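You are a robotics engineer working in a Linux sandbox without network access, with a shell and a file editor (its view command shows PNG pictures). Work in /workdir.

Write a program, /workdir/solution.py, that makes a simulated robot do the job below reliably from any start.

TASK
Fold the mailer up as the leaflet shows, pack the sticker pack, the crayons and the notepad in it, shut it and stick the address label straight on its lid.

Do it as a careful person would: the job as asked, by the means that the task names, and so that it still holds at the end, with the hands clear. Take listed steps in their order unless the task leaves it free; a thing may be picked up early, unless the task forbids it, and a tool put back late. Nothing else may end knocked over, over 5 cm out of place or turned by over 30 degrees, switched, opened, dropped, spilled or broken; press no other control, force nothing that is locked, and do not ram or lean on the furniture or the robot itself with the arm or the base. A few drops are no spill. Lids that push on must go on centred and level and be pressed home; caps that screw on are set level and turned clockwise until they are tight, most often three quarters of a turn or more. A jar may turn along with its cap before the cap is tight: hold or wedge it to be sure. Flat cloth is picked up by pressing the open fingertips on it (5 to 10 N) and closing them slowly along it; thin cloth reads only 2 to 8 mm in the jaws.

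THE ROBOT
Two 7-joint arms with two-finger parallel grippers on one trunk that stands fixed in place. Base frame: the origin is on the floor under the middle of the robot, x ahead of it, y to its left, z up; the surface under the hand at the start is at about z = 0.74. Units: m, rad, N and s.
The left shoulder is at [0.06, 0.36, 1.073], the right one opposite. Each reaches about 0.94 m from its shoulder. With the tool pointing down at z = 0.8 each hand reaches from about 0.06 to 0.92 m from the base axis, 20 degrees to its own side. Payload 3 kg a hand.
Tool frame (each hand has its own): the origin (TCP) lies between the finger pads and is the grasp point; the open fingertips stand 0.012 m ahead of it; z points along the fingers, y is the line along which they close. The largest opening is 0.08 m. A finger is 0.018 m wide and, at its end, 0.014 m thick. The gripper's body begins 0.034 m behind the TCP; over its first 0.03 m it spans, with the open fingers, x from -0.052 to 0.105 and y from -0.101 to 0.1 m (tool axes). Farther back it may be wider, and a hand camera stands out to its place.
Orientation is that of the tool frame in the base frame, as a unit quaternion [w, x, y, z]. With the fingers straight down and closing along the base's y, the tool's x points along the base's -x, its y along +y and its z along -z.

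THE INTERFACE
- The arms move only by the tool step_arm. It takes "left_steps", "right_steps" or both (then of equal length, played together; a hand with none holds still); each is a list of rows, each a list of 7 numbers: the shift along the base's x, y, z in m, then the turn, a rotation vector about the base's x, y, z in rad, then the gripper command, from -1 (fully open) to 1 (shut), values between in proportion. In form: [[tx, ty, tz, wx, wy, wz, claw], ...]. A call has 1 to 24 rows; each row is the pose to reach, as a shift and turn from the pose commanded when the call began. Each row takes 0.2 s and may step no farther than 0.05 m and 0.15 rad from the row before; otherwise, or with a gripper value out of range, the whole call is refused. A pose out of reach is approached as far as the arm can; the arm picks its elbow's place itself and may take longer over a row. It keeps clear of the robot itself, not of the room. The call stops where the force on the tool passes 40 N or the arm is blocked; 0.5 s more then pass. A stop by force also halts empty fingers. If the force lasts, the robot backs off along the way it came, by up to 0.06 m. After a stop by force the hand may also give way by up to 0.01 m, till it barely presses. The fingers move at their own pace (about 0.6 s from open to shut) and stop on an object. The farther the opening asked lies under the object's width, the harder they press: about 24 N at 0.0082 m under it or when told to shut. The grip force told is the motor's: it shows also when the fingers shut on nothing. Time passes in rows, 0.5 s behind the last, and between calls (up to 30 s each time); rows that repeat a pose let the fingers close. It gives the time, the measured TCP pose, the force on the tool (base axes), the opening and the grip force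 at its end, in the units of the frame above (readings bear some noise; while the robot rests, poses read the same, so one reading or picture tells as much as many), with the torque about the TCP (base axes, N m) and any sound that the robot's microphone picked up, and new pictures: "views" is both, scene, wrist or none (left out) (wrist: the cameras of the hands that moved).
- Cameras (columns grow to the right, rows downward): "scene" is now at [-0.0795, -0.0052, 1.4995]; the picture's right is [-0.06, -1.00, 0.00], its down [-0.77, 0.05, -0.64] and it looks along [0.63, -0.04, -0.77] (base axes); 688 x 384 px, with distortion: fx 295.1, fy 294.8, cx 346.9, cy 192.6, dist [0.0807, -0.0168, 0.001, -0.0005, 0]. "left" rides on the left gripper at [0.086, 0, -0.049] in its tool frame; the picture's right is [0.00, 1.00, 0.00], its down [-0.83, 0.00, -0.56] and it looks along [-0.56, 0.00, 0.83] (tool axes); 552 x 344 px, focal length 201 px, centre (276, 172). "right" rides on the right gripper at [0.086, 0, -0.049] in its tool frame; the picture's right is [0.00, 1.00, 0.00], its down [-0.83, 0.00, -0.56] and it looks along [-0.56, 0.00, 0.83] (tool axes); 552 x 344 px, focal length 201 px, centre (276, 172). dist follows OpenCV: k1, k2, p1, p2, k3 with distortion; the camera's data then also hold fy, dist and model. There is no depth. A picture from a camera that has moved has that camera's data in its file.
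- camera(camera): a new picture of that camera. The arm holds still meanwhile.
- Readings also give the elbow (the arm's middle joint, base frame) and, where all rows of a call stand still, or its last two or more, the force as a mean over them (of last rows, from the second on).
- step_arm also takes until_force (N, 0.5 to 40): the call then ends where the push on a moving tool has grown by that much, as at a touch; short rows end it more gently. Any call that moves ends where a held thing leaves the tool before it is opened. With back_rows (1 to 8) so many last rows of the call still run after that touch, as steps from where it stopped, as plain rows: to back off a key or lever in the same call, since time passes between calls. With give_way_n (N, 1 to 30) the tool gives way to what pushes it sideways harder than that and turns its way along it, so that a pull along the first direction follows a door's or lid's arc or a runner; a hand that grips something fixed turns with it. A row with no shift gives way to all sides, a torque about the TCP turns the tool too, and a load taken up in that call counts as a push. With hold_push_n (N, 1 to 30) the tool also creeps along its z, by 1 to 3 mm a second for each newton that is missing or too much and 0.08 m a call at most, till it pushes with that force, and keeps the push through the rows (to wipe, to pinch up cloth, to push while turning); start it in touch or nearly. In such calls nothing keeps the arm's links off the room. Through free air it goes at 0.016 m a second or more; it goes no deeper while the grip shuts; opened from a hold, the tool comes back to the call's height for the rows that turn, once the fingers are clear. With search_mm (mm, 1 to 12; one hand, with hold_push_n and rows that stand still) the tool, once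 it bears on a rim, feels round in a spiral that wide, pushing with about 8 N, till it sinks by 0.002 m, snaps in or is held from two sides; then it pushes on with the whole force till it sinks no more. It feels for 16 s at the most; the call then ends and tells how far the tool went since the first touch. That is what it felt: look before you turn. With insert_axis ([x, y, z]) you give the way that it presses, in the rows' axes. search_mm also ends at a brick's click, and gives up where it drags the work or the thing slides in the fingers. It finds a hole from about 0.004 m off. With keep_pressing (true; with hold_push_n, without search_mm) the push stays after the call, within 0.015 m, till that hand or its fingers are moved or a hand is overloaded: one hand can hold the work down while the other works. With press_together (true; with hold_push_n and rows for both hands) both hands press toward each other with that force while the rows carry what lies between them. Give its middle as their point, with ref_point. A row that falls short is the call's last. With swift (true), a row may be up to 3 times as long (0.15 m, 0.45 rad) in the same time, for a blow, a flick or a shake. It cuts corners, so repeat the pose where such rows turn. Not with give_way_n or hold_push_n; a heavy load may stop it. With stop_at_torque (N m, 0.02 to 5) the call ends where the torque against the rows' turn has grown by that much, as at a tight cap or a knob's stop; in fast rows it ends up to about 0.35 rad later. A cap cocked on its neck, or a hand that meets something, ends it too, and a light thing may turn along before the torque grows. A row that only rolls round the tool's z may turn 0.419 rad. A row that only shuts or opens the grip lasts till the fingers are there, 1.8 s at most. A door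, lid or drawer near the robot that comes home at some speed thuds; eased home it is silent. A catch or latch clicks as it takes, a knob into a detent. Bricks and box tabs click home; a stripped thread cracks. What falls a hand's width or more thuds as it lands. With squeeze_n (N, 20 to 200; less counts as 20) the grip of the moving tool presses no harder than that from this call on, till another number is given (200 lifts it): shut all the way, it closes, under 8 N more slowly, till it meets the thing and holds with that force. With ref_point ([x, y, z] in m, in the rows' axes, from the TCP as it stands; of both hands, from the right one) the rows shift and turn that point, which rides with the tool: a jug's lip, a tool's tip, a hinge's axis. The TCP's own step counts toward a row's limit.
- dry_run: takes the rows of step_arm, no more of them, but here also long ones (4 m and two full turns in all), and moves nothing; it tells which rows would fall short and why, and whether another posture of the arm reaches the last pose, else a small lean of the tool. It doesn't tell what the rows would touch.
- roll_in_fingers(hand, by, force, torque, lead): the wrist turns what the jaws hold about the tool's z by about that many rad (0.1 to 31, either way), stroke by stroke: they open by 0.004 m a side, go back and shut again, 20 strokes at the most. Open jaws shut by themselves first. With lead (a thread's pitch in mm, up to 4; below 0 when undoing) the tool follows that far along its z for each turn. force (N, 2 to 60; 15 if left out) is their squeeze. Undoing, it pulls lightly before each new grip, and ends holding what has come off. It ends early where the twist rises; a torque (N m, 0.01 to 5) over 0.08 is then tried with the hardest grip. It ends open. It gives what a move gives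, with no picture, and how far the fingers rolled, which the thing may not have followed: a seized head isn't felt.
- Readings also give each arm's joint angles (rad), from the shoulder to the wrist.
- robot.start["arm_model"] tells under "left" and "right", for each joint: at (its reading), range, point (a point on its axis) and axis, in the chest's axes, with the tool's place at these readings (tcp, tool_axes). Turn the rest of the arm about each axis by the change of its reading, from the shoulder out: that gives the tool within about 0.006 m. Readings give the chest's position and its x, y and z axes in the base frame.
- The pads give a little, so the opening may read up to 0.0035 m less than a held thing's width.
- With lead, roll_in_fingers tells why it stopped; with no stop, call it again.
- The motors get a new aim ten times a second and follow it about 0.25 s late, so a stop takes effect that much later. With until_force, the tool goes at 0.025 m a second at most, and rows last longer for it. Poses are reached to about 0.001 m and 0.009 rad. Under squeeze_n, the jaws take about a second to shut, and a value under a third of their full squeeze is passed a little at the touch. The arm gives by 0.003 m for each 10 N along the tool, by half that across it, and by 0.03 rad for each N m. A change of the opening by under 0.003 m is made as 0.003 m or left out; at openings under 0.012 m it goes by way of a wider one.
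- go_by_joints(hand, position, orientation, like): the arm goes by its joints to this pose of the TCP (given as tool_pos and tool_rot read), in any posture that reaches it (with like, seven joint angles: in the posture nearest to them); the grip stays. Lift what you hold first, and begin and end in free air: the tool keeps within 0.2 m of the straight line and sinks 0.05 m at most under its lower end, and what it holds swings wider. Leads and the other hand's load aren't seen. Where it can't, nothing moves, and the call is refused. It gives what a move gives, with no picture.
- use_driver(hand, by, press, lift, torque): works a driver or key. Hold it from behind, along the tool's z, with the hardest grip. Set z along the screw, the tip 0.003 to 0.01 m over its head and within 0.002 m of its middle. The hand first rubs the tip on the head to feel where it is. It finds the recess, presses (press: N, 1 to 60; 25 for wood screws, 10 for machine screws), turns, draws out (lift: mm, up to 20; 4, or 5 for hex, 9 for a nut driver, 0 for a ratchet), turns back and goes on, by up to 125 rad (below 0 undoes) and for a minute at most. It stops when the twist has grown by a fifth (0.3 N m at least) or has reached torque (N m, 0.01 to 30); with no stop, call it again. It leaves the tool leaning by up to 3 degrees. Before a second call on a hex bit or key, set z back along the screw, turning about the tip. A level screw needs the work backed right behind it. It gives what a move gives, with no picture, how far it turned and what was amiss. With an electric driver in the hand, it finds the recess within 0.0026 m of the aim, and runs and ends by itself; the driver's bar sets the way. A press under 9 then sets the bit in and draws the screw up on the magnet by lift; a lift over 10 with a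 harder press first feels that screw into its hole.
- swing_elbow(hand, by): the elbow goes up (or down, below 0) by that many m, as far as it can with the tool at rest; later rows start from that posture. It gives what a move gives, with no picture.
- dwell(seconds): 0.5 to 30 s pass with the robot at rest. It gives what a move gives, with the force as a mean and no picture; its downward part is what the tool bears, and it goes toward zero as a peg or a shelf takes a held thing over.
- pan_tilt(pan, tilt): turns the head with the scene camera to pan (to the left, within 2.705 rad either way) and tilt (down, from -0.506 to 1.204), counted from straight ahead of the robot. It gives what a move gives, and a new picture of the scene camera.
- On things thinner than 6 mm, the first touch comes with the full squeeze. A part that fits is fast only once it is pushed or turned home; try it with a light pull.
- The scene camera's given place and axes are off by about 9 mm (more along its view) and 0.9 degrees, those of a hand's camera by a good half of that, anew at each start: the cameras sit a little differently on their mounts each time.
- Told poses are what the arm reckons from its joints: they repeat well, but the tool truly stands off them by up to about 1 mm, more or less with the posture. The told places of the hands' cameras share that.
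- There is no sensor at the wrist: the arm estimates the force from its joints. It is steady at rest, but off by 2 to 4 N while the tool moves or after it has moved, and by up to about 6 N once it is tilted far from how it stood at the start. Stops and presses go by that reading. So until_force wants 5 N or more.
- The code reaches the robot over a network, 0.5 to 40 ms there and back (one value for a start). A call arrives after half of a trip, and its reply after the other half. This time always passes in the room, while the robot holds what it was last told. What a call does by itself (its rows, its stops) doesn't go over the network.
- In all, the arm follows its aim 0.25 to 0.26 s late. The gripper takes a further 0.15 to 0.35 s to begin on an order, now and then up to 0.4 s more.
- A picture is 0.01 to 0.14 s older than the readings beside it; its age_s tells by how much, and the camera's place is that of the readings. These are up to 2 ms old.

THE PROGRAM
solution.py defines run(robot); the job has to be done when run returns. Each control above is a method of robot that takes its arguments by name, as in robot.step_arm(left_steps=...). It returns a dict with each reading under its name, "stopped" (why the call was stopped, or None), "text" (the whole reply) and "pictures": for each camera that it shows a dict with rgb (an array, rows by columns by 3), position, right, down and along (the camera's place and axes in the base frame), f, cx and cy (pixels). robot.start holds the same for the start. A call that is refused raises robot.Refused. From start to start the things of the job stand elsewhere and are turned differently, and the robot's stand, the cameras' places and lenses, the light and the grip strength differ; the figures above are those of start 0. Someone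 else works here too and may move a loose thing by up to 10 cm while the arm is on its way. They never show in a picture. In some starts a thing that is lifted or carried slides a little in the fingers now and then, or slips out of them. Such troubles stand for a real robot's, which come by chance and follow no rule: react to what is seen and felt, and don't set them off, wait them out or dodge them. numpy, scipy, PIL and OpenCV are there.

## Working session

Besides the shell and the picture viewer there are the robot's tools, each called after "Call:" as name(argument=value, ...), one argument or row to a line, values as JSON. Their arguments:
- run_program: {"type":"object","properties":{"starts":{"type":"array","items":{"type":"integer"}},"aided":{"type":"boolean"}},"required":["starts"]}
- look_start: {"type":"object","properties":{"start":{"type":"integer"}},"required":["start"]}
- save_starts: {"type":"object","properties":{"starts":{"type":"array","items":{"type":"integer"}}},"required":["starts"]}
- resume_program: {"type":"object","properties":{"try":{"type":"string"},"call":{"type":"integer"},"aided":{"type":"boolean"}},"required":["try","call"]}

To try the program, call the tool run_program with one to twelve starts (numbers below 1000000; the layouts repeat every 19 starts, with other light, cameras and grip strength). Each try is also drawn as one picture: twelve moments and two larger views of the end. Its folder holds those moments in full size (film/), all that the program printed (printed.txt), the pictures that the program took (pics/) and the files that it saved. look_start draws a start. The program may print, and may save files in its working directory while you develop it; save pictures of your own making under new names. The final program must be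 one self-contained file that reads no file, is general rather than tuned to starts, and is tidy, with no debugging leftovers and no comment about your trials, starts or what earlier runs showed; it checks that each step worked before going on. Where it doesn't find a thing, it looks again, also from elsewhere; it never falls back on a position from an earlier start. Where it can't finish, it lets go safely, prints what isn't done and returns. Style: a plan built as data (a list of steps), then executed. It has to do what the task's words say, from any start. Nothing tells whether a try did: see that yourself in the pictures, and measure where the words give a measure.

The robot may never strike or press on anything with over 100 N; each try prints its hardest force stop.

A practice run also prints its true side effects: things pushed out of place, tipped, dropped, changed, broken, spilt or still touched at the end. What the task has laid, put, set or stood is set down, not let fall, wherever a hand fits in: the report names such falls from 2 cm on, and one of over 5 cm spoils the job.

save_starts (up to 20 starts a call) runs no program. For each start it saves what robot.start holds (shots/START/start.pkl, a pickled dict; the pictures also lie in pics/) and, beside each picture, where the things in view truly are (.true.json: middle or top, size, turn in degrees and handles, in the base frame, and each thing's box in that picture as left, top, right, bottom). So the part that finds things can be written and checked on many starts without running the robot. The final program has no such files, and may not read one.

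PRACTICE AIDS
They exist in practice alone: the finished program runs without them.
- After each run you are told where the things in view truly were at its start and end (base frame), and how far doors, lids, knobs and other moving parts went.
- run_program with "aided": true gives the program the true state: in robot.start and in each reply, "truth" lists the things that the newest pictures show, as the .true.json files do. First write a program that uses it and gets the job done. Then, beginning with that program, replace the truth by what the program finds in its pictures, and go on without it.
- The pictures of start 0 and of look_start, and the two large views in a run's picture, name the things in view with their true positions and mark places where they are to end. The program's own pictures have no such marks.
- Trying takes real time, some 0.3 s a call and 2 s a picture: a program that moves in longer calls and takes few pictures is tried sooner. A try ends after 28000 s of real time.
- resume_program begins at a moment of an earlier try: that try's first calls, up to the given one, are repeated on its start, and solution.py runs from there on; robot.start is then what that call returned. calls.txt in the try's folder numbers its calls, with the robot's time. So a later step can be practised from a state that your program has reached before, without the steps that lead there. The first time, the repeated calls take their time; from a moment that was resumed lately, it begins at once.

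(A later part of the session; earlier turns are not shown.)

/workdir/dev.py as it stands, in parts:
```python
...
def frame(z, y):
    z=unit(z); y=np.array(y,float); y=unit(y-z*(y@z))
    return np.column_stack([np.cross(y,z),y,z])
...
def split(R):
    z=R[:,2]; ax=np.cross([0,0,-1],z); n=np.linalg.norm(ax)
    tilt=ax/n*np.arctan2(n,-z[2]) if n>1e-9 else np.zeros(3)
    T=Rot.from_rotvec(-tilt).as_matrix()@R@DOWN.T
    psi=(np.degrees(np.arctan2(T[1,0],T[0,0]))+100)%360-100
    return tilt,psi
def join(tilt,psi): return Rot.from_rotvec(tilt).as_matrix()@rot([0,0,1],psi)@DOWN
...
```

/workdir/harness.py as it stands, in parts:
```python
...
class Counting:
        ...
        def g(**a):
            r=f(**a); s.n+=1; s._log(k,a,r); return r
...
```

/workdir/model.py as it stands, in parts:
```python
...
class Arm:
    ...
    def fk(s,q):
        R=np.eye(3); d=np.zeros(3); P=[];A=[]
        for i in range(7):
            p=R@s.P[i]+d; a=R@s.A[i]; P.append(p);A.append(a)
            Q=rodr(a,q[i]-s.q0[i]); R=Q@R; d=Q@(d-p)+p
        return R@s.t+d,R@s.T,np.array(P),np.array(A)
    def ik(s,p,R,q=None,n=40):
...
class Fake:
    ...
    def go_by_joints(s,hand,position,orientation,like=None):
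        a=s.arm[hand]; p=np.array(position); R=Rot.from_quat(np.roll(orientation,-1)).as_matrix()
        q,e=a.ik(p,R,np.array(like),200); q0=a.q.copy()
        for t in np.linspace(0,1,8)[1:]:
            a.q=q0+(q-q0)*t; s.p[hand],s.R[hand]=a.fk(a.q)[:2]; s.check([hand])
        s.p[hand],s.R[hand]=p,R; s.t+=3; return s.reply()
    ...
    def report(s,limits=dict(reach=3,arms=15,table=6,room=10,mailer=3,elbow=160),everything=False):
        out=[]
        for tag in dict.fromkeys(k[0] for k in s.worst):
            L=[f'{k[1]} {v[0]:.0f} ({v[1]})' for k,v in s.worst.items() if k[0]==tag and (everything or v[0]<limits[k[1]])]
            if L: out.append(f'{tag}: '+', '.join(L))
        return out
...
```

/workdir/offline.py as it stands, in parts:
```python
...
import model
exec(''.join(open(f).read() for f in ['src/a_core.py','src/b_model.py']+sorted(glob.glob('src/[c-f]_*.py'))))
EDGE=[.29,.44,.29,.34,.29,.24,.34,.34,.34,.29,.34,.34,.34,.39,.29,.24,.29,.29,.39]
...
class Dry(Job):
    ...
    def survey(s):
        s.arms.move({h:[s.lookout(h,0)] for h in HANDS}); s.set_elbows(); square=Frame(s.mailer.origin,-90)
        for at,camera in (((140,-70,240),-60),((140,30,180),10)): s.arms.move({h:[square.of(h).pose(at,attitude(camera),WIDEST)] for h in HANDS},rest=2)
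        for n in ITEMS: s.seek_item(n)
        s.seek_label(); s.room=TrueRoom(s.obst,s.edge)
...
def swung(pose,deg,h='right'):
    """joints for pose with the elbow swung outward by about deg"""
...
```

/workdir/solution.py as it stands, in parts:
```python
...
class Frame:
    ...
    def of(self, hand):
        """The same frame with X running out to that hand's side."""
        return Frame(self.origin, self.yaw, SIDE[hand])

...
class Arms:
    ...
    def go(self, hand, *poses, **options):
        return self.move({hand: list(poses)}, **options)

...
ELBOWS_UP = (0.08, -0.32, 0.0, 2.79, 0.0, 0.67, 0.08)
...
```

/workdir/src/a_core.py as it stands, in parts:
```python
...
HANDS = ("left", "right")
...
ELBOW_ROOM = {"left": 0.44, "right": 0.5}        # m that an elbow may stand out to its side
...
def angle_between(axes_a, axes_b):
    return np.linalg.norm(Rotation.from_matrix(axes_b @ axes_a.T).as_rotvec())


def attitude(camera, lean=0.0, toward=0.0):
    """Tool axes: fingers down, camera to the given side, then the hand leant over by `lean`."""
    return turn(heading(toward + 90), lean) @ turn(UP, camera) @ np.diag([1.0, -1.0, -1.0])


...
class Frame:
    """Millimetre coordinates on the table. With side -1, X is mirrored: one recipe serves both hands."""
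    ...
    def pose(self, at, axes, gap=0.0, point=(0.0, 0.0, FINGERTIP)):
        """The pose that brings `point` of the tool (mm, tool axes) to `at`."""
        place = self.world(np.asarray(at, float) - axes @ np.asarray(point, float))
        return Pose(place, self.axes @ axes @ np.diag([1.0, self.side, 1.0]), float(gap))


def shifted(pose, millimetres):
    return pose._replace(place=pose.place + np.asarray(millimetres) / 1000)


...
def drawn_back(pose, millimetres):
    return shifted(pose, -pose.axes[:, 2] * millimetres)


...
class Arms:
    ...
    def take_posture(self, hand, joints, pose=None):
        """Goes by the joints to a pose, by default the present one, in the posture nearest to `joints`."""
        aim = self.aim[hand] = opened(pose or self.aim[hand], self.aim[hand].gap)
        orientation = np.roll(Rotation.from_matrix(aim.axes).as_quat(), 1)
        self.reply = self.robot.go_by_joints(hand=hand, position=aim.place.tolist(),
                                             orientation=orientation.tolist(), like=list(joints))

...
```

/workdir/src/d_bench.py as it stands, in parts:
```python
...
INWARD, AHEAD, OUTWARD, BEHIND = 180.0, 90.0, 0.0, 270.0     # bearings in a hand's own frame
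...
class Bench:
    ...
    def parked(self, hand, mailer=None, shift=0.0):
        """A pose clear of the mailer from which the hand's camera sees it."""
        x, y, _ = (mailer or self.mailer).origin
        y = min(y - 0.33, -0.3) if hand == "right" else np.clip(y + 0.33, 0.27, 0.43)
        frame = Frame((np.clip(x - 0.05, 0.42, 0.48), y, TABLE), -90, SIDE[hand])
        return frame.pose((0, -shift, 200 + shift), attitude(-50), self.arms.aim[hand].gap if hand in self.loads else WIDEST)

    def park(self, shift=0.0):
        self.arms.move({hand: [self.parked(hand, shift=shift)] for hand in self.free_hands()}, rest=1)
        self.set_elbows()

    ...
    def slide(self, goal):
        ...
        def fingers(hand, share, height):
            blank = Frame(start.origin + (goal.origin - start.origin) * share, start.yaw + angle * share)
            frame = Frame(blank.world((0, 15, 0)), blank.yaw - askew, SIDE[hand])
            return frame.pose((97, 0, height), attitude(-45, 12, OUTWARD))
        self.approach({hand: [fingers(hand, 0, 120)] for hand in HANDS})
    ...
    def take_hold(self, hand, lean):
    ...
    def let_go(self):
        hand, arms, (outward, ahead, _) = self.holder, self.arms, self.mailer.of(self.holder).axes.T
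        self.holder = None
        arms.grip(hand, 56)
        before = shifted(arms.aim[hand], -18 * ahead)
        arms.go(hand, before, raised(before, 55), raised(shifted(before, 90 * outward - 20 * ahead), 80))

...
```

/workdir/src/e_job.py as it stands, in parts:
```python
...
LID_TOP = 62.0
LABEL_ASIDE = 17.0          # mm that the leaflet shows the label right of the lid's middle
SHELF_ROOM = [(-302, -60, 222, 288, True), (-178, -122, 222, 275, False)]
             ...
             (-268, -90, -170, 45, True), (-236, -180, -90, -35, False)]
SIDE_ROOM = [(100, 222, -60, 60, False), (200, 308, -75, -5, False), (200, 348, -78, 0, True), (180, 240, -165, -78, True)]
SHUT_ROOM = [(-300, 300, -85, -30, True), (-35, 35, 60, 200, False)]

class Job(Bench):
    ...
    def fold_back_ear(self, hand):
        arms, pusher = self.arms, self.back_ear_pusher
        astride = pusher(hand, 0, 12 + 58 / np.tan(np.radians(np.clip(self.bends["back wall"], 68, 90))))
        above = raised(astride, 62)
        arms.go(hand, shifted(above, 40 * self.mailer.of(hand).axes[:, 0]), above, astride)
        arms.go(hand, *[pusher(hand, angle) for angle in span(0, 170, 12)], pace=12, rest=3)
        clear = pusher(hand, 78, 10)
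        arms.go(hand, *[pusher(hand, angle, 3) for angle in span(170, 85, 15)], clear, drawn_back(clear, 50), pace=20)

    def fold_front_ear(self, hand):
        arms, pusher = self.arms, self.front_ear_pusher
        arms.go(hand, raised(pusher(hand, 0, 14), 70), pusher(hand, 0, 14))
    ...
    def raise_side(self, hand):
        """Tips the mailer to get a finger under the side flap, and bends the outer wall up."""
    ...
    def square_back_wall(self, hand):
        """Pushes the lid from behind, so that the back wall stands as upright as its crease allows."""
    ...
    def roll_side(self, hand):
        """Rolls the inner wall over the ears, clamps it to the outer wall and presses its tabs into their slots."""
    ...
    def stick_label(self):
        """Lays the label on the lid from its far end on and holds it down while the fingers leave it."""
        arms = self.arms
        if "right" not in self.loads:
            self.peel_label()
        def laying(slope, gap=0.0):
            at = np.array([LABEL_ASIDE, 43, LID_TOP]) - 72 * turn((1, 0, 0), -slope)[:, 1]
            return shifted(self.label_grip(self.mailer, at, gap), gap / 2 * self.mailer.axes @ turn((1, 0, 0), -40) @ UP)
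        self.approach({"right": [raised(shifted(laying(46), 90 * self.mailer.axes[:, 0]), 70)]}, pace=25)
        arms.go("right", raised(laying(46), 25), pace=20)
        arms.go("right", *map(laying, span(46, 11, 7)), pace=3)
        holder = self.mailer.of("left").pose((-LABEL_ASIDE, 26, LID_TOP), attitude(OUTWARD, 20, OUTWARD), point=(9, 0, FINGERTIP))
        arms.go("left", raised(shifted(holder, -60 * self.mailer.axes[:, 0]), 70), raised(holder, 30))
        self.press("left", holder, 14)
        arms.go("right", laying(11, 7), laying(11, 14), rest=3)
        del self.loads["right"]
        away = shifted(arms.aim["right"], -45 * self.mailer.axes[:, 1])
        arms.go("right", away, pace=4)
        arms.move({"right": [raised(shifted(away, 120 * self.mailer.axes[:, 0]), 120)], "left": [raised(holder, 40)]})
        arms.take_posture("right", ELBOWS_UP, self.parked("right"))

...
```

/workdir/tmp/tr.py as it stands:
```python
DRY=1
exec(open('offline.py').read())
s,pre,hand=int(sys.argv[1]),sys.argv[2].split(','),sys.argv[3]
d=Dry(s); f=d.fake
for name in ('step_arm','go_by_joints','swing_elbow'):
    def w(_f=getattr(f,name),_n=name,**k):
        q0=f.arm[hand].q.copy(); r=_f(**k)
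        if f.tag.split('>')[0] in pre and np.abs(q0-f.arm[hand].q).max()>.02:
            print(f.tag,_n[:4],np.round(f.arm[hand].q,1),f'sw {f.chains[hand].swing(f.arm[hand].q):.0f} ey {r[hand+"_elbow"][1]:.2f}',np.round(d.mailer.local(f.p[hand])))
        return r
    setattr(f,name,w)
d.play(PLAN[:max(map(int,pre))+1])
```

```bash
cd /workdir && python3 - <<'E'
p='src/e_job.py'; s=open(p).read()
s=s.replace("""        arms.go(hand, shifted(above, 40 * self.mailer.of(hand).axes[:, 0]), above, astride)
""","""        outside = shifted(above, 40 * self.mailer.of(hand).axes[:, 0])
        arms.go(hand, outside, above, astride)
""")
s=s.replace("""clear, drawn_back(clear, 50), pace=20)

    def fold_front_ear""","""clear, drawn_back(clear, 50), pace=20)
        arms.go(hand, outside)      # back the way it came, or the wrist stays wound up

    def fold_front_ear""")
s=s.replace("(-35, 35, 60, 200, False)]","(-35, 35, 60, 200, False), (-50, 50, 200, 245, True)]")
s=s.replace("""self.mailer.of("left").pose((-LABEL_ASIDE, 26, LID_TOP), attitude(OUTWARD, 20, OUTWARD)""","""self.mailer.of("left").pose((10 - LABEL_ASIDE, 26, LID_TOP), attitude(OUTWARD, 27, OUTWARD)""")
s=s.replace("(180, 240, -165, -78, True)]","(180, 240, -165, -78, True), (40, 200, 60, 190, True)]")
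open(p,'w').write(s)
p='src/d_bench.py'; s=open(p).read()
s=s.replace("return frame.pose((97, 0, height), attitude(-45, 12, OUTWARD))","""return frame.pose((130 if hand == "left" else 62, 0, height), attitude(OUTWARD, 12, OUTWARD))""")
open(p,'w').write(s)
E
python3 tmp/tr.py 7 5 left | tail -12;  python3 tmp/tr.py 5 1,2,3,4 left
```

```text
5>fold_back_ear step [-0.   0.7  1.   2.1  1.9 -0.4 -2.3] sw 34 ey 0.30 [-146.   14.   86.]
5>fold_back_ear step [-0.2  1.   1.1  1.9  2.1 -0.6 -3.1] sw 50 ey 0.35 [-166.   32.   90.]
5>fold_back_ear step [-0.3  1.   1.1  1.8  2.3 -0.6 -3.6] sw 50 ey 0.37 [-186.   49.   94.]
5>fold_back_ear step [-0.4  1.1  1.2  1.9  2.1 -0.6 -3.6] sw 56 ey 0.40 [-199.   60.   97.]
5>fold_front_ear step [-0.1  0.9  1.   1.8  2.6 -0.6 -3.6] sw 38 ey 0.33 [-181.   15.  103.]
5>fold_front_ear step [ 0.2  0.7  0.6  1.9  2.9 -0.6 -3.4] sw 22 ey 0.27 [-163.  -31.  109.]
5>fold_front_ear step [ 0.5  0.5  0.5  1.9  2.9 -0.6 -2.9] sw 13 ey 0.22 [-146.  -76.  115.]
5>fold_front_ear step [ 0.6  0.7  0.4  1.9  2.7 -0.5 -2.5] sw 14 ey 0.19 [-140.  -91.   47.]
5>fold_front_ear step [ 0.7  0.8  0.3  1.6  2.9 -0.6 -2.4] sw 11 ey 0.15 [-72. -26.  47.]
5>fold_front_ear step [ 0.5  0.6  0.3  1.8  2.9 -0.6 -2.7] sw 11 ey 0.21 [-143.  -30.   95.]
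5>locate step [-0.7  0.2  1.1  2.4  2.9 -0.6 -3.3] sw 8 ey 0.37 [-427.  -52.  211.]
5>locate go_b [ 0.3 -0.3 -0.   2.8 -0.   0.7 -0.4] sw 0 ey 0.37 [-427.  -52.  212.]
1>slide step [ 0.5  0.2  0.3  2.4 -0.   0.4 -0.6] sw 4 ey 0.27 [-130.   27.  144.]
1>slide step [ 0.5  0.3  0.3  2.4  0.   0.3 -0.5] sw 5 ey 0.26 [-132.   16.  132.]
1>slide step [ 0.6  0.6  0.2  2.4 -0.1  0.1 -0.4] sw 6 ey 0.21 [-132.   16.   21.]
1>slide step [ 0.6  0.6  0.2  2.3 -0.1  0.  -0.4] sw 6 ey 0.21 [-132.   16.   13.]
1>slide step [ 0.5  0.5  0.3  2.6 -0.2 -0.1 -0.6] sw 9 ey 0.24 [-208.  -27.   13.]
1>slide step [-0.   0.2  0.8  2.7 -0.1  0.2 -0.7] sw 10 ey 0.30 [-211.  -29.  102.]
1>locate step [-0.5 -0.3  1.1  2.8  0.7  0.6 -1.1] sw -16 ey 0.27 [-256.   55.  157.]
1>locate swin [-0.3 -0.2  0.9  2.8  0.6  0.5 -1. ] sw -11 ey 0.29 [-256.   55.  157.]
1>locate step [-0.5 -0.5  0.8  2.8  0.5  0.8 -0.8] sw -19 ey 0.27 [-380.   94.  212.]
1>locate swin [-0.2 -0.4  0.5  2.8  0.3  0.7 -0.6] sw -11 ey 0.31 [-380.   94.  212.]
1>locate go_b [ 0.3 -0.3 -0.   2.8 -0.   0.7 -0.4] sw 0 ey 0.37 [-380.   93.  212.]
1 step [ 0.5 -0.  -0.   2.5  0.6  0.6 -0.5] sw 0 ey 0.33 [-259.  158.  186.]
1 step [ 0.5  0.3  0.1  2.2  1.2  0.6 -0.6] sw 1 ey 0.28 [-139.  223.  161.]
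1 step [ 0.4  0.5  0.1  2.   1.4  0.7 -0.6] sw 3 ey 0.26 [-78. 255. 148.]
1 step [ 0.4  0.6  0.1  1.9  1.4  0.6 -0.7] sw 4 ey 0.24 [-78. 255.  78.]
1 step [ 0.5  0.7  0.1  1.8  1.4  0.6 -0.7] sw 5 ey 0.23 [-40. 255.  78.]
1 step [ 0.5  0.3  0.2  2.2  1.5  0.6 -0.6] sw 3 ey 0.26 [-40. 162. 195.]
1 step [ 0.4  0.5  0.1  2.   1.4  0.7 -0.8] sw 3 ey 0.27 [-140.  250.   91.]
1 step [ 0.4  0.3  0.1  2.1  1.3  0.8 -0.6] sw 1 ey 0.29 [-140.  250.  181.]
1>locate step [ 0.4  0.1 -0.   2.4  0.9  0.6 -0.6] sw -0 ey 0.31 [-220.  198.  191.]
1>locate step [ 0.4 -0.1 -0.   2.6  0.5  0.6 -0.5] sw 0 ey 0.35 [-300.  145.  202.]
1>locate step [ 0.3 -0.3 -0.   2.8 -0.   0.7 -0.4] sw 0 ey 0.37 [-380.   93.  212.]
2 step [ 0.4 -0.4  0.   2.9 -0.   0.5 -0.6] sw -1 ey 0.37 [-328.   59.  190.]
2 step [ 0.5 -0.3  0.1  3.  -0.1  0.4 -0.7] sw -2 ey 0.36 [-276.   24.  168.]
2 step [ 0.5 -0.2  0.3  3.  -0.4  0.2 -0.7] sw -4 ey 0.33 [-225.  -10.  145.]
2 step [ 0.3 -0.1  0.6  2.9 -0.9  0.3 -0.4] sw -3 ey 0.30 [-173.  -45.  123.]
2 step [ 0.4  0.1  0.7  2.7 -1.2  0.4 -0.3] sw 4 ey 0.28 [-121.  -79.  101.]
2 step [ 0.5  0.3  0.7  2.6 -1.4  0.7 -0.5] sw 12 ey 0.24 [ -69. -114.   79.]
2 step [ 0.6  0.4  0.8  2.4 -1.4  0.8 -0.6] sw 17 ey 0.21 [ -35. -137.   64.]
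2 step [ 0.7  0.7  0.6  2.4 -1.6  0.8 -0.5] sw 22 ey 0.17 [ -35. -125.   -6.]
2 step [ 0.6  0.5  0.6  2.3 -1.7  0.9 -0.5] sw 16 ey 0.19 [-35. -28.  42.]
2 step [ 0.7  0.5  0.6  2.4 -1.6  1.  -0.5] sw 17 ey 0.18 [-35. -92.  46.]
2 step [ 0.6  0.2  0.7  2.5 -1.3  0.9 -0.7] sw 9 ey 0.24 [-35. -99. 133.]
2>locate step [ 0.5  0.   0.7  2.6 -1.3  0.6 -0.5] sw 1 ey 0.28 [-87. -70. 145.]
2>locate step [ 0.4 -0.1  0.6  2.8 -1.1  0.4 -0.4] sw -5 ey 0.31 [-138.  -42.  157.]
2>locate step [ 0.4 -0.3  0.4  2.9 -0.8  0.3 -0.5] sw -6 ey 0.33 [-190.  -13.  169.]
2>locate step [ 0.5 -0.3  0.2  3.  -0.5  0.3 -0.6] sw -3 ey 0.36 [-242.   16.  181.]
2>locate step [ 0.5 -0.4 -0.   2.9 -0.2  0.4 -0.6] sw 1 ey 0.38 [-294.   45.  192.]
2>locate step [ 0.5 -0.4 -0.1  2.9 -0.1  0.6 -0.5] sw 3 ey 0.39 [-346.   74.  204.]
2>locate step [ 0.4 -0.3 -0.2  2.8 -0.1  0.7 -0.4] sw 3 ey 0.38 [-380.   93.  212.]
3 step [ 0.6 -0.3 -0.1  2.8 -0.   0.6 -0.5] sw 1 ey 0.37 [-298.   53.  179.]
3 step [ 0.7 -0.1 -0.   2.8 -0.   0.5 -0.7] sw 0 ey 0.33 [-215.   13.  146.]
3 step [ 0.8 -0.1  0.   2.8  0.   0.4 -0.8] sw -0 ey 0.31 [-188.    0.  135.]
3 step [ 0.8  0.3  0.   2.7 -0.   0.1 -0.7] sw 0 ey 0.23 [-188.    0.   20.]
3 step [ 0.8  0.4  0.   2.7 -0.   0.1 -0.7] sw 0 ey 0.22 [-188.    0.   10.]
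3 step [ 0.8 -0.   0.   2.8  0.   0.4 -0.8] sw -0 ey 0.31 [-188.    0.  125.]
3>locate step [ 0.7 -0.2 -0.1  2.8 -0.   0.5 -0.6] sw 1 ey 0.35 [-260.   35.  158.]
3>locate step [ 0.5 -0.3 -0.1  2.8 -0.1  0.6 -0.5] sw 2 ey 0.38 [-332.   70.  190.]
3>locate step [ 0.4 -0.3 -0.2  2.8 -0.1  0.7 -0.4] sw 3 ey 0.38 [-380.   93.  212.]
4>take_hold step [ 0.7 -0.4 -0.2  2.9  0.2  0.5 -0.7] sw 5 ey 0.40 [-308.   36.  181.]
4>take_hold step [ 1.3 -0.3 -0.6  3.   0.8  0.2 -1.3] sw 10 ey 0.41 [-235.  -20.  150.]
4>take_hold step [ 2.9 -0.9 -1.8  2.7  0.9 -0.6 -1.7] sw 52 ey 0.35 [-73. -77.  98.]
4>take_hold step [ 2.9 -1.1 -1.9  2.7  0.8 -0.6 -1.8] sw 59 ey 0.37 [-73. -59.  48.]
4>carry step [ 2.9 -1.3 -1.8  2.   1.9 -0.6 -3.5] sw 69 ey 0.37 [-49.  53.  50.]
4>carry step [ 2.9 -1.3 -1.9  2.   1.9 -0.6 -3.5] sw 70 ey 0.37 [-73. -59.  42.]
```

```bash
cd /workdir && grep -l "step_arm" runs/*/log.txt | tr '\n' ' '; for r in 036 037 038 039 040 041; do echo; echo == $r; sed -n '/^def run/,$p' runs/${r}*/solution.py | head -12 | cut -c1-200; done
```

```text
runs/035_start0/log.txt runs/039_start0/log.txt runs/041_start0/log.txt runs/043_start0/log.txt runs/047_start0/log.txt runs/048_start0/log.txt runs/049_start0/log.txt 
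== 036
def run(robot):
    j=J(robot); j.begin(robot,148); a=j.arms; j.quiet=True
    j.mailer=Frame([.42,-.08,.74],-90)
    a.aim['right']=j.wall_grip('right',lift=-3); a.aim['left']=opened(a.aim['left'],0)
    j.raise_side('left'); j.roll_side('left')
    j.let_go('right'); j.park(); j.locate('END')

== 037
def run(robot):
    j=J(robot); j.begin(robot,98); a=j.arms; j.quiet=True; j.cams=('scene',)
    j.set_elbows(ELBOWS_UP); j.locate()
    j.cams=('scene','right')
    j.hold_side_down('right'); h='left'
    beside=j.lid_pusher(h,76,60,24); a.go(h,raised(beside,70),beside); a.go(h,j.lid_pusher(h,76,0,24),pace=12)
    for t,deep in ((1,143),(60,143),(120,143),(1,160)):
        a.go(h,*[j.lid_pusher(h,x) for x in span(76,deep,8)],pace=20,rest=1); j.note('deep')
        a.wait(t); j.note(f'held {t}')
        a.go(h,*[j.lid_pusher(h,x) for x in span(deep,70,8)],pace=25); j.note('rest')
        a.wait(30); j.note('rest+30')
    a.wait(90); j.note('rest+120')

== 038
def run(robot):
    j=J(robot); j.begin(robot,98); a=j.arms; j.quiet=True
    j.set_elbows(ELBOWS_UP); j.locate(); j.bends['back wall']=77
    j.hold_side_down('right'); j.raise_back_wall('left'); a.go('right',raised(a.aim['right'],110)); j.park(); j.locate('BACK')
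    j.joints=('right',)
    j.take_front_wall('right'); j.joints=()
    j.carry('right',Frame([.42,-.08,.74],-90)); j.note('carried')
    j.fold_back_ear('left'); j.fold_front_ear('left'); j.note('ears')
    j.raise_side('left'); j.roll_side('left')
    j.let_go('right'); j.park(); j.locate('END')

== 039
def run(robot):
    j=J(robot); j.begin(robot,98); a=j.arms; j.quiet=True
    j.set_elbows(ELBOWS_UP); j.locate(); j.bends['back wall']=77
    j.hold_side_down('right'); j.raise_back_wall('left'); a.go('right',raised(a.aim['right'],110)); j.park(); j.locate('BACK')
    j.joints=('right',)
    j.take_front_wall('right'); j.joints=()
    j.carry('right',Frame([.42,-.08,.74],-90)); j.note('carried')
    j.fold_back_ear('left'); j.fold_front_ear('left'); j.note('ears')
    j.raise_side('left'); j.roll_side('left')
    j.let_go('right'); j.park(); j.locate('END')

== 040
def run(robot):
    j=J(robot); j.begin(robot,132); a=j.arms; j.quiet=True
    j.locate('BACK')
    j.cams=('left',)
    j.take_front_wall('right')
    j.carry('right',Frame([.42,-.08,.74],-90)); j.note('carried',('scene',))
    j.fold_back_ear('left'); j.fold_front_ear('left'); j.note('ears',('scene','left'))
    j.raise_side('left'); j.cams=('left','right'); j.roll_side('left')
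    j.let_go('right'); j.park(); j.cams=('scene','left','right'); j.locate('END')

== 041
def run(robot):
    j=J(robot); j.begin(robot,132); a=j.arms; j.quiet=True
    j.locate('BACK')
    j.cams=('left',); j.joints=('right',)
    j.take_front_wall('right'); j.joints=()
    j.carry('right',Frame([.42,-.08,.74],-90)); j.note('carried',('scene',))
    j.fold_back_ear('left'); j.fold_front_ear('left'); j.note('ears',('scene','left'))
    j.raise_side('left'); j.cams=('left','right'); j.roll_side('left')
    j.let_go('right'); j.park(); j.cams=('scene','left','right'); j.locate('END')
```

```bash
cd /workdir && for r in 035 039 041 043 047; do echo == $r; grep -E "step_arm|go_by|swing" runs/${r}*/log.txt | cut -c1-130 | head -24; done; ls runs/041*/ runs/041*/pics | head -20; head -c 600 $(ls runs/041*/pics/*.json | head -1)
```

```text
== 035
      99 go_by_joints 187.6 [ 0.1 -0.3  0.   2.8 -0.   0.7  0.1] -0 y0.36
      100 go_by_joints 190.2 [ 0.1 -0.3  0.   2.8 -0.   0.7  0.1] -0 y0.36
      104 step_arm 191.9 [ 0.1 -0.3  0.   2.8 -0.   0.7  0.1] -0 y0.36
      105 step_arm 193.0 [ 0.1 -0.3  0.   2.8 -0.   0.7  0.1] -0 y0.36
      106 step_arm 194.1 [ 0.1 -0.3  0.   2.8 -0.   0.7  0.1] -0 y0.36
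      107 step_arm 195.3 [ 0.1 -0.3  0.   2.8 -0.   0.7  0.1] -0 y0.36
      108 go_by_joints 196.2 [ 0.1 -0.3  0.   2.8 -0.   0.7  0.1] -0 y0.36
      109 go_by_joints 196.9 [ 0.1 -0.3  0.   2.8 -0.   0.7  0.1] -0 y0.36
      110 go_by_joints 197.7 [ 0.1 -0.3  0.   2.8 -0.   0.7  0.1] -0 y0.36
      111 go_by_joints 198.4 [ 0.1 -0.3  0.   2.8 -0.   0.7  0.1] -0 y0.36
      112 go_by_joints 199.1 [ 0.1 -0.3  0.   2.8 -0.   0.7  0.1] -0 y0.36
      113 step_arm 200.2 [ 0.1 -0.3  0.   2.8 -0.   0.7  0.1] -0 y0.36
      114 step_arm 202.1 [ 0.1 -0.3  0.   2.8 -0.   0.7  0.1] -0 y0.36
      118 step_arm 203.9 [ 0.1 -0.3  0.   2.8 -0.   0.7  0.1] -0 y0.36
      122 step_arm 205.2 [ 0.3 -0.2  0.2  2.9  0.1  0.5  0. ] -2 y0.34
      123 step_arm 206.4 [ 0.5 -0.   0.3  2.8  0.   0.4  0.1] -0 y0.30
      124 step_arm 207.5 [ 0.6  0.3  0.2  2.7 -0.3  0.2  0.3] 3 y0.26
      125 step_arm 211.8 [ 0.6  0.4  0.2  2.4 -0.3  0.4  0.3] 5 y0.23
      129 step_arm 213.6 [ 0.5  0.4  0.2  2.5 -0.3  0.3  0.2] 4 y0.26
      130 step_arm 214.7 [ 0.4  0.2  0.3  2.6 -0.1  0.4  0.1] 3 y0.29
      131 step_arm 215.8 [ 0.1  0.2  0.5  2.6  0.2  0.3 -0.6] 6 y0.31
      132 step_arm 216.9 [-0.3  0.3  0.8  2.5  0.5  0.2 -1.3] 14 y0.35
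      133 step_arm 218.0 [-0.6  0.6  1.1  2.4  0.5  0.2 -1.7] 27 y0.42
      134 step_arm 219.1 [-0.4  0.8  0.9  2.4  0.4  0.1 -1.7] 33 y0.41
== 039
      136 step_arm 249.0 [ 0.3 -0.4 -0.2  2.9 -0.   0.6 -0.3] 3 y-0.38
      137 step_arm 250.1 [ 0.4 -0.4 -0.2  3.   0.   0.5 -0.6] 6 y-0.40
      138 step_arm 251.6 [ 1.  -0.8 -1.2  3.  -0.9  0.7 -0.3] 41 y-0.57
      139 swing_elbow 252.4 [ 1.  -0.8 -1.2  3.  -0.9  0.7 -0.3] 40 y-0.57
      140 step_arm 253.6 [ 1.  -0.8 -1.2  3.  -0.9  0.7 -0.3] 40 y-0.57
      141 swing_elbow 254.4 [ 1.  -0.8 -1.2  3.  -0.9  0.7 -0.3] 40 y-0.57
      142 step_arm 255.7 [ 1.  -0.8 -1.2  3.  -0.9  0.7 -0.3] 40 y-0.57
      143 swing_elbow 256.4 [ 1.  -0.8 -1.2  3.  -0.9  0.7 -0.3] 40 y-0.57
      144 step_arm 258.2 [ 1.  -0.8 -1.2  3.  -0.9  0.7 -0.3] 40 y-0.57
      145 swing_elbow 259.0 [ 1.  -0.8 -1.2  3.  -0.9  0.7 -0.3] 40 y-0.57
== 041
      136 step_arm 249.0 [ 0.3 -0.3 -0.2  2.9  0.1  0.6 -0.3] 3 y-0.38
      137 step_arm 250.1 [ 0.5 -0.3 -0.3  3.   0.3  0.4 -0.7] 5 y-0.39
      138 step_arm 251.2 [ 0.9 -0.3 -0.5  3.   0.5  0.3 -1.1] 8 y-0.41
      139 step_arm 252.4 [ 1.5 -0.3 -0.9  3.   1.   0.1 -1.8] 15 y-0.42
      140 step_arm 253.8 [ 2.4 -0.9 -1.9  2.9  0.9 -0.5 -2.2] 52 y-0.49
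      141 step_arm 255.8 [ 2.4 -0.9 -1.9  2.9  0.9 -0.5 -2.2] 51 y-0.49
== 043
      161 step_arm 280.6 [ 0.2 -0.2 -0.   2.7  0.2  0.6 -0.3] 0 y0.36
      162 step_arm 281.8 [ 0.3 -0.  -0.   2.7  0.4  0.5 -0.8] 0 y0.34
      163 step_arm 282.9 [ 0.3  0.1  0.   2.5  0.7  0.5 -1.3] 0 y0.32
      164 step_arm 284.0 [ 0.3  0.3  0.1  2.4  0.8  0.5 -1.8] 2 y0.30
      165 step_arm 285.7 [ 0.3  0.6  0.3  2.2  1.   0.4 -2.2] 8 y0.28
      166 step_arm 287.6 [ 0.3  0.5  0.4  2.3  1.5  0.2 -2.2] 12 y0.26
      167 step_arm 288.9 [ 0.4  0.6  0.4  2.2  1.9  0.1 -2.2] 13 y0.25
      168 step_arm 290.5 [ 0.6  0.6  0.2  2.   2.4  0.  -2.2] 6 y0.21
      169 step_arm 292.2 [ 0.8  0.7  0.1  1.9  2.4 -0.1 -1.7] 2 y0.16
      170 step_arm 294.9 [ 0.7  0.8  0.2  1.7  2.4 -0.4 -1.7] 9 y0.16
      173 step_arm 297.7 [ 0.8  0.4 -0.   2.2  2.2  0.  -1.8] -0 y0.21
== 047
      1 step_arm 1.9 [-0.1  0.3 -0.1  2.2  0.   0.6 -0.2] -1 y-0.38
      3 step_arm 3.4 [-0.1  0.3 -0.1  2.3  0.   0.5 -0.2] -1 y-0.38
      5 step_arm 4.5 [-0.   0.3 -0.1  2.4  0.1  0.5  0.2] -2 y-0.37
      6 step_arm 5.6 [ 0.1  0.2 -0.2  2.4  0.1  0.5  0.5] -2 y-0.37
      7 step_arm 6.7 [ 0.1  0.2 -0.2  2.4  0.1  0.5  0.9] -3 y-0.36
      8 step_arm 7.9 [ 0.2  0.2 -0.3  2.5  0.1  0.5  1.2] -3 y-0.36
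      9 step_arm 8.6 [ 0.2  0.2 -0.3  2.5  0.1  0.5  1.4] -2 y-0.36
      11 step_arm 10.1 [ 0.8  0.3 -0.7  2.5 -0.4  0.5  2.1] -9 y-0.30
      12 step_arm 11.6 [ 1.2  0.4 -0.9  2.5 -0.3  0.5  2.1] -19 y-0.23
      13 swing_elbow 12.4 [ 1.2  0.4 -0.9  2.5 -0.3  0.5  2.1] -19 y-0.23
      15 step_arm 13.3 [ 1.1  0.5 -0.9  2.5 -0.1  0.4  2. ] -24 y-0.20
      16 swing_elbow 14.2 [ 1.1  0.5 -0.8  2.5 -0.2  0.4  2.1] -21 y-0.21
runs/041_start0/:
calls.txt
film
film.png
log.txt
pics
printed.txt
solution.py

runs/041_start0/pics:
161_scene.json
161_scene.png
162_left.json
162_left.png
163_right.json
163_right.png
171_scene.json
171_scene.png
183_left.json
183_left.png
{"position": [-0.0793, -0.0052, 1.4996], "right": [-0.0619, -0.9981, 0.0], "down": [-0.7703, 0.0478, -0.6359], "along": [0.6347, -0.0394, -0.7717], "f": 295.1, "cx": 346.9, "cy": 192.6, "fy": 294.8, "dist": [0.0807, -0.0168, 0.001, -0.0005, 0], "model": "radial", "age_s": 0.046}
```

```bash
cd /workdir && cat > tmp/post.py <<'E'
DRY=1
exec(open('offline.py').read())
import itertools
def posture(d,h,sw):
    f=d.fake; a=f.arm[h]; p=d.parked(h); a.q,_=a.ik(p.place,p.axes,np.array(ELBOWS_UP),200)
    if sw: a.q=model.swung(a,d.arms.chains[h],sw)
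    f.p[h],f.R[h]=p.place,p.axes; d.arms.aim[h]=p
def trial(fn,place,sw,hands):
    d=D; d.mailer=Frame([place[0],place[1],.74],-90+place[2]); d.bends={'front wall':81,'back wall':84,'lid':9}; d.holder=None; d.fake.worst={}; d.loads={}
    for h in HANDS: posture(d,h,sw if h in hands else 0)
    m={'margin':99,'j6':9,'ey':0,'what':''}
    def check(moved):
        for h in moved:
            a=d.fake.arm[h]; g=np.minimum(a.q-a.lim[:,0],a.lim[:,1]-a.q); e=np.linalg.norm(a.fk(a.q)[0]-d.fake.p[h])+.3*angle_between(a.fk(a.q)[1],d.fake.R[h])
            v=np.degrees(g.min()) if e<1e-3 else -1000*e
            if v<m['margin']: m['margin']=v; m['what']=f'j{g.argmin()+1}'
            m['j6']=min(m['j6'],a.q[5]); m['ey']=max(m['ey'],abs(a.fk(a.q)[2][3][1]))
    d.fake.check=check
    try: fn(d)
    except Trouble: pass
    return m
D=Dry(0); D.survey(); D.set_elbows=lambda:None; ELBOW_ROOM.update(left=9,right=9)
def table(name,fn,places,hands,sws=(0,15,25,35,45)):
    print(name)
    for p in places:
        print('  ',p,' | '.join((lambda m:f"{m['margin']:4.0f} {m['what']} j6{m['j6']:5.1f} ey{m['ey']:.2f}")(trial(fn,p,sw,hands)) for sw in sws))
if __name__=='__main__':
    W=[(.41,-.2,-15),(.41,-.15,15),(.47,-.13,0),(.47,0,0),(.52,0,0),(.44,.05,-15),(.44,.05,15),(.41,.12,0),(.41,.18,15)]
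    table('ears',lambda d:(d.fold_back_ear('left'),d.fold_front_ear('left'),d.park()),W,('left',))
    table('hold',lambda d:(d.take_hold('left',35),d.let_go(),d.park()),[(.33,-.11,0),(.33,-.04,0),(.38,-.1,0),(.38,0,0),(.43,0,0),(.53,-.04,0),(.41,.11,-15),(.41,.18,15),(.47,.13,0)],('left',))
E
time python3 tmp/post.py
```

```text
ears
   (0.41, -0.2, -15) -119 j6 j6 -0.6 ey0.39 |   16 j4 j6 -0.1 ey0.46 |    0 j1 j6  0.3 ey0.67 |    0 j1 j6  0.3 ey0.67 |    0 j1 j6  0.5 ey0.67
   (0.41, -0.15, 15)    3 j5 j6 -0.4 ey0.51 | -218 j1 j6 -0.6 ey0.67 | -218 j1 j6 -0.6 ey0.67 | -218 j1 j6 -0.6 ey0.67 |   -2 j2 j6  0.2 ey0.67
   (0.47, -0.13, 0)  -72 j5 j6 -0.6 ey0.42 |    4 j6 j6 -0.5 ey0.46 |    1 j1 j6  0.0 ey0.65 |    0 j1 j6  0.0 ey0.65 |    7 j1 j6  0.3 ey0.65
   (0.47, 0, 0)   11 j4 j6 -0.2 ey0.42 |   11 j4 j6 -0.1 ey0.49 |  -57 j1 j6 -0.6 ey0.58 |  -57 j1 j6 -0.6 ey0.59 |   13 j4 j6  0.3 ey0.63
   (0.52, 0, 0)   17 j6 j6 -0.3 ey0.38 |   20 j4 j6 -0.1 ey0.44 |  -58 j1 j6 -0.6 ey0.57 |    5 j1 j6 -0.1 ey0.60 |   14 j1 j6  0.3 ey0.62
   (0.44, 0.05, -15)    9 j4 j6 -0.0 ey0.43 |    8 j4 j6  0.1 ey0.46 |    0 j1 j6 -0.6 ey0.55 |    0 j1 j6 -0.6 ey0.60 |   13 j4 j6  0.1 ey0.62
   (0.44, 0.05, 15)    0 j4 j6 -0.2 ey0.44 |  -61 j1 j6 -0.6 ey0.60 |  -61 j1 j6 -0.6 ey0.60 |  -61 j1 j6 -0.6 ey0.61 |    7 j4 j6  0.3 ey0.66
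   (0.41, 0.12, 0)    0 j4 j6  0.1 ey0.45 |    0 j4 j6  0.1 ey0.45 |  -25 j6 j6 -0.6 ey0.64 |  -26 j6 j6 -0.6 ey0.64 |    0 j4 j6  0.4 ey0.67
   (0.41, 0.18, 15)  -56 j4 j6 -0.2 ey0.45 |  -71 j5 j6 -0.6 ey0.59 |  -71 j5 j6 -0.6 ey0.60 |  -82 j6 j6 -0.6 ey0.65 |  -71 j5 j6 -0.6 ey0.69
hold
   (0.33, -0.11, 0)    0 j4 j6  0.1 ey0.40 |  -43 j1 j6 -0.6 ey0.48 |  -43 j1 j6 -0.6 ey0.51 |  -43 j1 j6 -0.6 ey0.56 |    3 j4 j6  0.1 ey0.60
   (0.33, -0.04, 0)  -71 j5 j6 -0.6 ey0.52 | -106 j1 j6 -0.6 ey0.61 | -106 j1 j6 -0.6 ey0.62 | -106 j1 j6 -0.6 ey0.62 | -106 j1 j6 -0.6 ey0.63
   (0.38, -0.1, 0)    5 j4 j6  0.3 ey0.39 |   -8 j1 j6 -0.6 ey0.45 |   -8 j1 j6 -0.6 ey0.51 |   -8 j1 j6 -0.6 ey0.55 |    7 j4 j6  0.1 ey0.60
   (0.38, 0, 0)   -2 j4 j6  0.3 ey0.42 |   -2 j4 j6 -0.5 ey0.68 |   -2 j4 j6 -0.5 ey0.68 |   -2 j4 j6 -0.5 ey0.68 |   -2 j4 j6  0.3 ey0.68
   (0.43, 0, 0)    3 j4 j6  0.3 ey0.41 |    0 j4 j6 -0.3 ey0.52 |    1 j4 j6 -0.3 ey0.56 |    0 j1 j6 -0.4 ey0.59 |    5 j4 j6  0.3 ey0.64
   (0.53, -0.04, 0)   21 j4 j6  0.4 ey0.37 |    7 j1 j6 -0.1 ey0.50 |    9 j1 j6 -0.1 ey0.55 |   18 j1 j6  0.1 ey0.58 |   23 j4 j6  0.3 ey0.61
   (0.41, 0.11, -15)    8 j4 j6  0.7 ey0.41 |    6 j4 j6  0.1 ey0.51 |    7 j4 j6  0.2 ey0.62 |    9 j4 j6  0.3 ey0.65 |   10 j4 j6  0.6 ey0.67
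   (0.41, 0.18, 15)  -73 j6 j6 -0.6 ey0.65 |  -89 j3 j6 -0.6 ey0.66 |  -89 j3 j6 -0.6 ey0.66 |  -89 j3 j6 -0.6 ey0.66 |  -89 j3 j6 -0.6 ey0.66
   (0.47, 0.13, 0)    6 j4 j6  0.6 ey0.42 |    4 j4 j6 -0.0 ey0.53 |    5 j4 j6 -0.0 ey0.61 |    7 j4 j6  0.1 ey0.65 |    8 j4 j6  0.4 ey0.67
real	0m24.377s
user	0m24.392s
sys	0m0.075s
```

```bash
cd /workdir && python3 - <<'E'
p='src/e_job.py'; s=open(p).read()
s=s.replace("""        outside = shifted(above, 40 * self.mailer.of(hand).axes[:, 0])
        arms.go(hand, outside, above, astride)
""","""        arms.go(hand, shifted(above, 40 * self.mailer.of(hand).axes[:, 0]), above, astride)
""")
s=s.replace("""clear, drawn_back(clear, 50), pace=20)
        arms.go(hand, outside)      # back the way it came, or the wrist stays wound up
""","""clear, drawn_back(clear, 50), pace=20)
        arms.go(hand, shifted(arms.aim[hand], self.mailer.of(hand).axes @ AWAY))
        arms.take_posture(hand, ELBOWS_UP, self.parked(hand))      # the wrist is wound up by now
""")
s=s.replace("LABEL_ASIDE =","AWAY=(60,-10,60)\nLABEL_ASIDE =")
open(p,'w').write(s)
p='model.py'; s=open(p).read()
s=s.replace("""        q,e=a.ik(p,R,np.array(like),200); q0=a.q.copy()
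        for t in np.linspace(0,1,8)[1:]:""","""        q,e=a.ik(p,R,np.array(like),200); q0=a.q.copy()
        for t in np.linspace(0,1,14)[1:]:""")
open(p,'w').write(s)
E
cat > tmp/post2.py <<'E'
exec(open('tmp/post.py').read().split("if __name__")[0])
def full(fn,place,hand='left'):
    d=D; d.mailer=Frame([place[0],place[1],.74],-90+place[2]); d.bends={'front wall':81,'back wall':84,'lid':9}; d.holder=None; d.loads={}
    for h in HANDS: posture(d,h,0)
    d.fake.__dict__.pop('check',None); d.fake.obst=[]; d.fake.worst={}; d.op=d.fake.tag='x'
    try: fn(d)
    except Trouble: pass
    return d.fake.report(dict(reach=4,arms=-99,table=4,room=4,mailer=25,elbow=130))
def tagged(d):
    f=d.fake.go_by_joints
    def g(**k):
        t=d.fake.tag; d.fake.tag='JOINTS'; r=f(**k); d.fake.tag=t; return r
    d.fake.go_by_joints=g
tagged(D)
if __name__=='__main__':
    W=[(.41,-.2,-15),(.41,-.15,15),(.47,-.13,0),(.47,0,0),(.52,0,0),(.44,.05,-15),(.44,.05,15),(.41,.12,0),(.41,.18,15)]
    for p in W: print(p,full(lambda d:(d.fold_back_ear('left'),d.fold_front_ear('left'),d.park()),p))
E
python3 tmp/post2.py
```

```text
(0.41, -0.2, -15) ['x>fold_back_ear: reach 2 (l j6), mailer -3 (l cap/m tuck flap)', 'x>fold_front_ear: mailer 23 (l slab/m front wall)']
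(0.41, -0.15, 15) ['x>fold_back_ear: reach 3 (l j5), mailer -1 (l cam/m front wall)', 'x>fold_front_ear: mailer 23 (l slab/m front wall)']
(0.47, -0.13, 0) ['x>fold_back_ear: mailer -3 (l cap/m tuck flap)', 'x>fold_front_ear: mailer 23 (l slab/m front wall)']
(0.47, 0, 0) ['x>fold_back_ear: mailer -5 (l cap/m tuck flap)', 'x>fold_front_ear: mailer 23 (l slab/m front wall)']
(0.52, 0, 0) ['x>fold_back_ear: mailer -3 (l cap/m tuck flap)', 'x>fold_front_ear: mailer 23 (l slab/m front wall)']
(0.44, 0.05, -15) ['x>fold_back_ear: mailer -1 (l cam/m front wall)', 'x>fold_front_ear: mailer 23 (l slab/m front wall)']
(0.44, 0.05, 15) ['x>fold_back_ear: reach 2 (l j5), mailer -1 (l cam/m front wall)', 'x>fold_front_ear: reach 0 (l j4), mailer 23 (l slab/m front wall)']
(0.41, 0.12, 0) ['x>fold_back_ear: mailer -6 (l cap/m tuck flap)', 'x>fold_front_ear: reach 0 (l j4), mailer 23 (l slab/m front wall)', 'x: reach 3 (l j4)']
(0.41, 0.18, 15) ['x>fold_back_ear: mailer -4 (l cap/m tuck flap)', 'x>fold_front_ear: reach -39 (l j2), mailer 23 (l slab/m front wall), elbow -39 ()', 'x: reach -51 (l j5)']
```

```bash
cd /workdir && cat > tmp/post3.py <<'E'
exec(open('tmp/post.py').read().split("if __name__")[0])
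F={'ears':lambda d:(d.fold_back_ear('left'),d.fold_front_ear('left'),d.park()),'hold':lambda d:(d.take_hold('left',35),d.let_go(),d.park()),
 'hold0':lambda d:(d.take_hold('left',0),d.let_go(),d.park()),
 'side':lambda d:(setattr(d,'lean',0),d.raise_side('left'),d.square_back_wall('left'),d.roll_side('left'),d.park())}
for name in sys.argv[1:]:
  print(name,'columns y=-.2..+.2; cells yaw -20,0,20')
  for x in (.33,.38,.41,.44,.48) if 'hold' in name else (.38,.41,.44,.48):
    print(x,' | '.join(' '.join((lambda m:f"{max(m['margin'],-9):2.0f}{'abcdefg'[int(m['what'][1])-1]}"+('!' if m['ey']>.53 else ' '))(trial(F[name],(x,y,a),0,())) for a in (-20,0,20)) for y in (-.2,-.12,-.04,.04,.12,.2)))
E
(python3 tmp/post3.py ears hold0 > tmp/o_a.txt & python3 tmp/post3.py hold side > tmp/o_b.txt; wait); cat tmp/o_a.txt tmp/o_b.txt
```

```text
ears columns y=-.2..+.2; cells yaw -20,0,20
0.38  4f   8f   2f  | 13d   5e   1e  |  8d   3e   0a  |  2d   0d  -9a! |  0d  -9d! -9b! |  0d  -9b! -9b!
0.41  0f   6f   0f  | 12f   7e   2e  | 11d   6e   1e  |  6d   0d  -9c  |  2d   0d  -9d! |  2d  -9d! -9b!
0.44 15d   3f  -3e  |  4f  10e   3e  | 13d   9d   1e  | 10d   3d   0d  |  8d   0d   0d  |  7d   0d  -9e!
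0.48 16d  -4e  -9e  | 16d  10f   5e  | 15d  14d   2e  | 14d   9d   3e  | 13d   5d   0d  | 14d   3d   0d 
hold0 columns y=-.2..+.2; cells yaw -20,0,20
0.33 13d  10d   9d  | 10d   6d   6d  |  3d   0d   0d  |  0d! -9d! -9d! | -9d! -9b! -9b! | -9d! -9b! -9b!
0.38 14d  13d  12d  | 13d  10d   9d  |  9d   3d   2d  |  2d   0d! -1d! |  0d  -9d! -9b! |  0d! -9b! -9b!
0.41 15d  14d  13d  | 14d  12d  11d  | 12d   7d   5d  |  7d   0d   0d! |  4d   0d! -9b! |  2d  -7d! -9b!
0.44 15d  14d  14d  | 15d  14d  12d  | 13d  10d   8d  | 11d   3d   0d  |  9d   0d  -1d! |  7d   0d  -9b!
0.48 16d  16d  16d  | 16d  16d  15d  | 15d  14d  12d  | 14d   9d   5d  | 14d   5d   0d  | 14d   4d   0d!
hold columns y=-.2..+.2; cells yaw -20,0,20
0.33 12d   6d   1e  |  9d   1d  -9e  |  4d  -9e  -9d  |  0d  -9e! -9d  |  0d  -9d! -9b! |  0d  -9a  -9b!
0.38 15d   9d   5d  | 13d   6d   1d  | 11d   0d   0d  |  8d  -9d  -9e! |  7d  -9d  -9d! |  7d  -9a  -9d!
0.41 15d  11d   7d  | 15d   8d   3d  | 13d   4d  -9e  | 11d   0d  -9e! | 12d   0d  -9f! | 13d   0d  -9f!
0.44 15d  13d   9d  | 15d  11d   6d  | 13d   7d   1d  | 13d   3d  -9d  | 14d   1d  -9f! | 14d   3d  -9f!
0.48 16d  16d  13d  | 16d  14d  10d  | 15d  12d   5d  | 15d   9d   0d  | 15d   8d   0d  | 15d  11d  -9d 
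side columns y=-.2..+.2; cells yaw -20,0,20
0.38  0d!  0d   0d  |  0d!  0d   2d  |  4d   5d   0d  | 10d   4d  -9d! | 12d   2d  -9f! | 10d   3d  -9a!
0.41  0d   1d   5d  |  2d   4d   4d  |  7d   8d   0d  | 11d   7d  -9d! | 12d   8d  -9f! | 13d   8d  -9a!
0.44  2d   5d   9d  |  5d   7d   6d  |  9d  10d   3d  | 13d  10d   0d  | 13d  12d  -7d  | 13d  13d   0d 
0.48  8d  11d  12d  | 10d  12d  10d  | 12d  13d   7d  | 15d  14d   4d  | 15d  15d   4d  | 15d  15d   6d 
```

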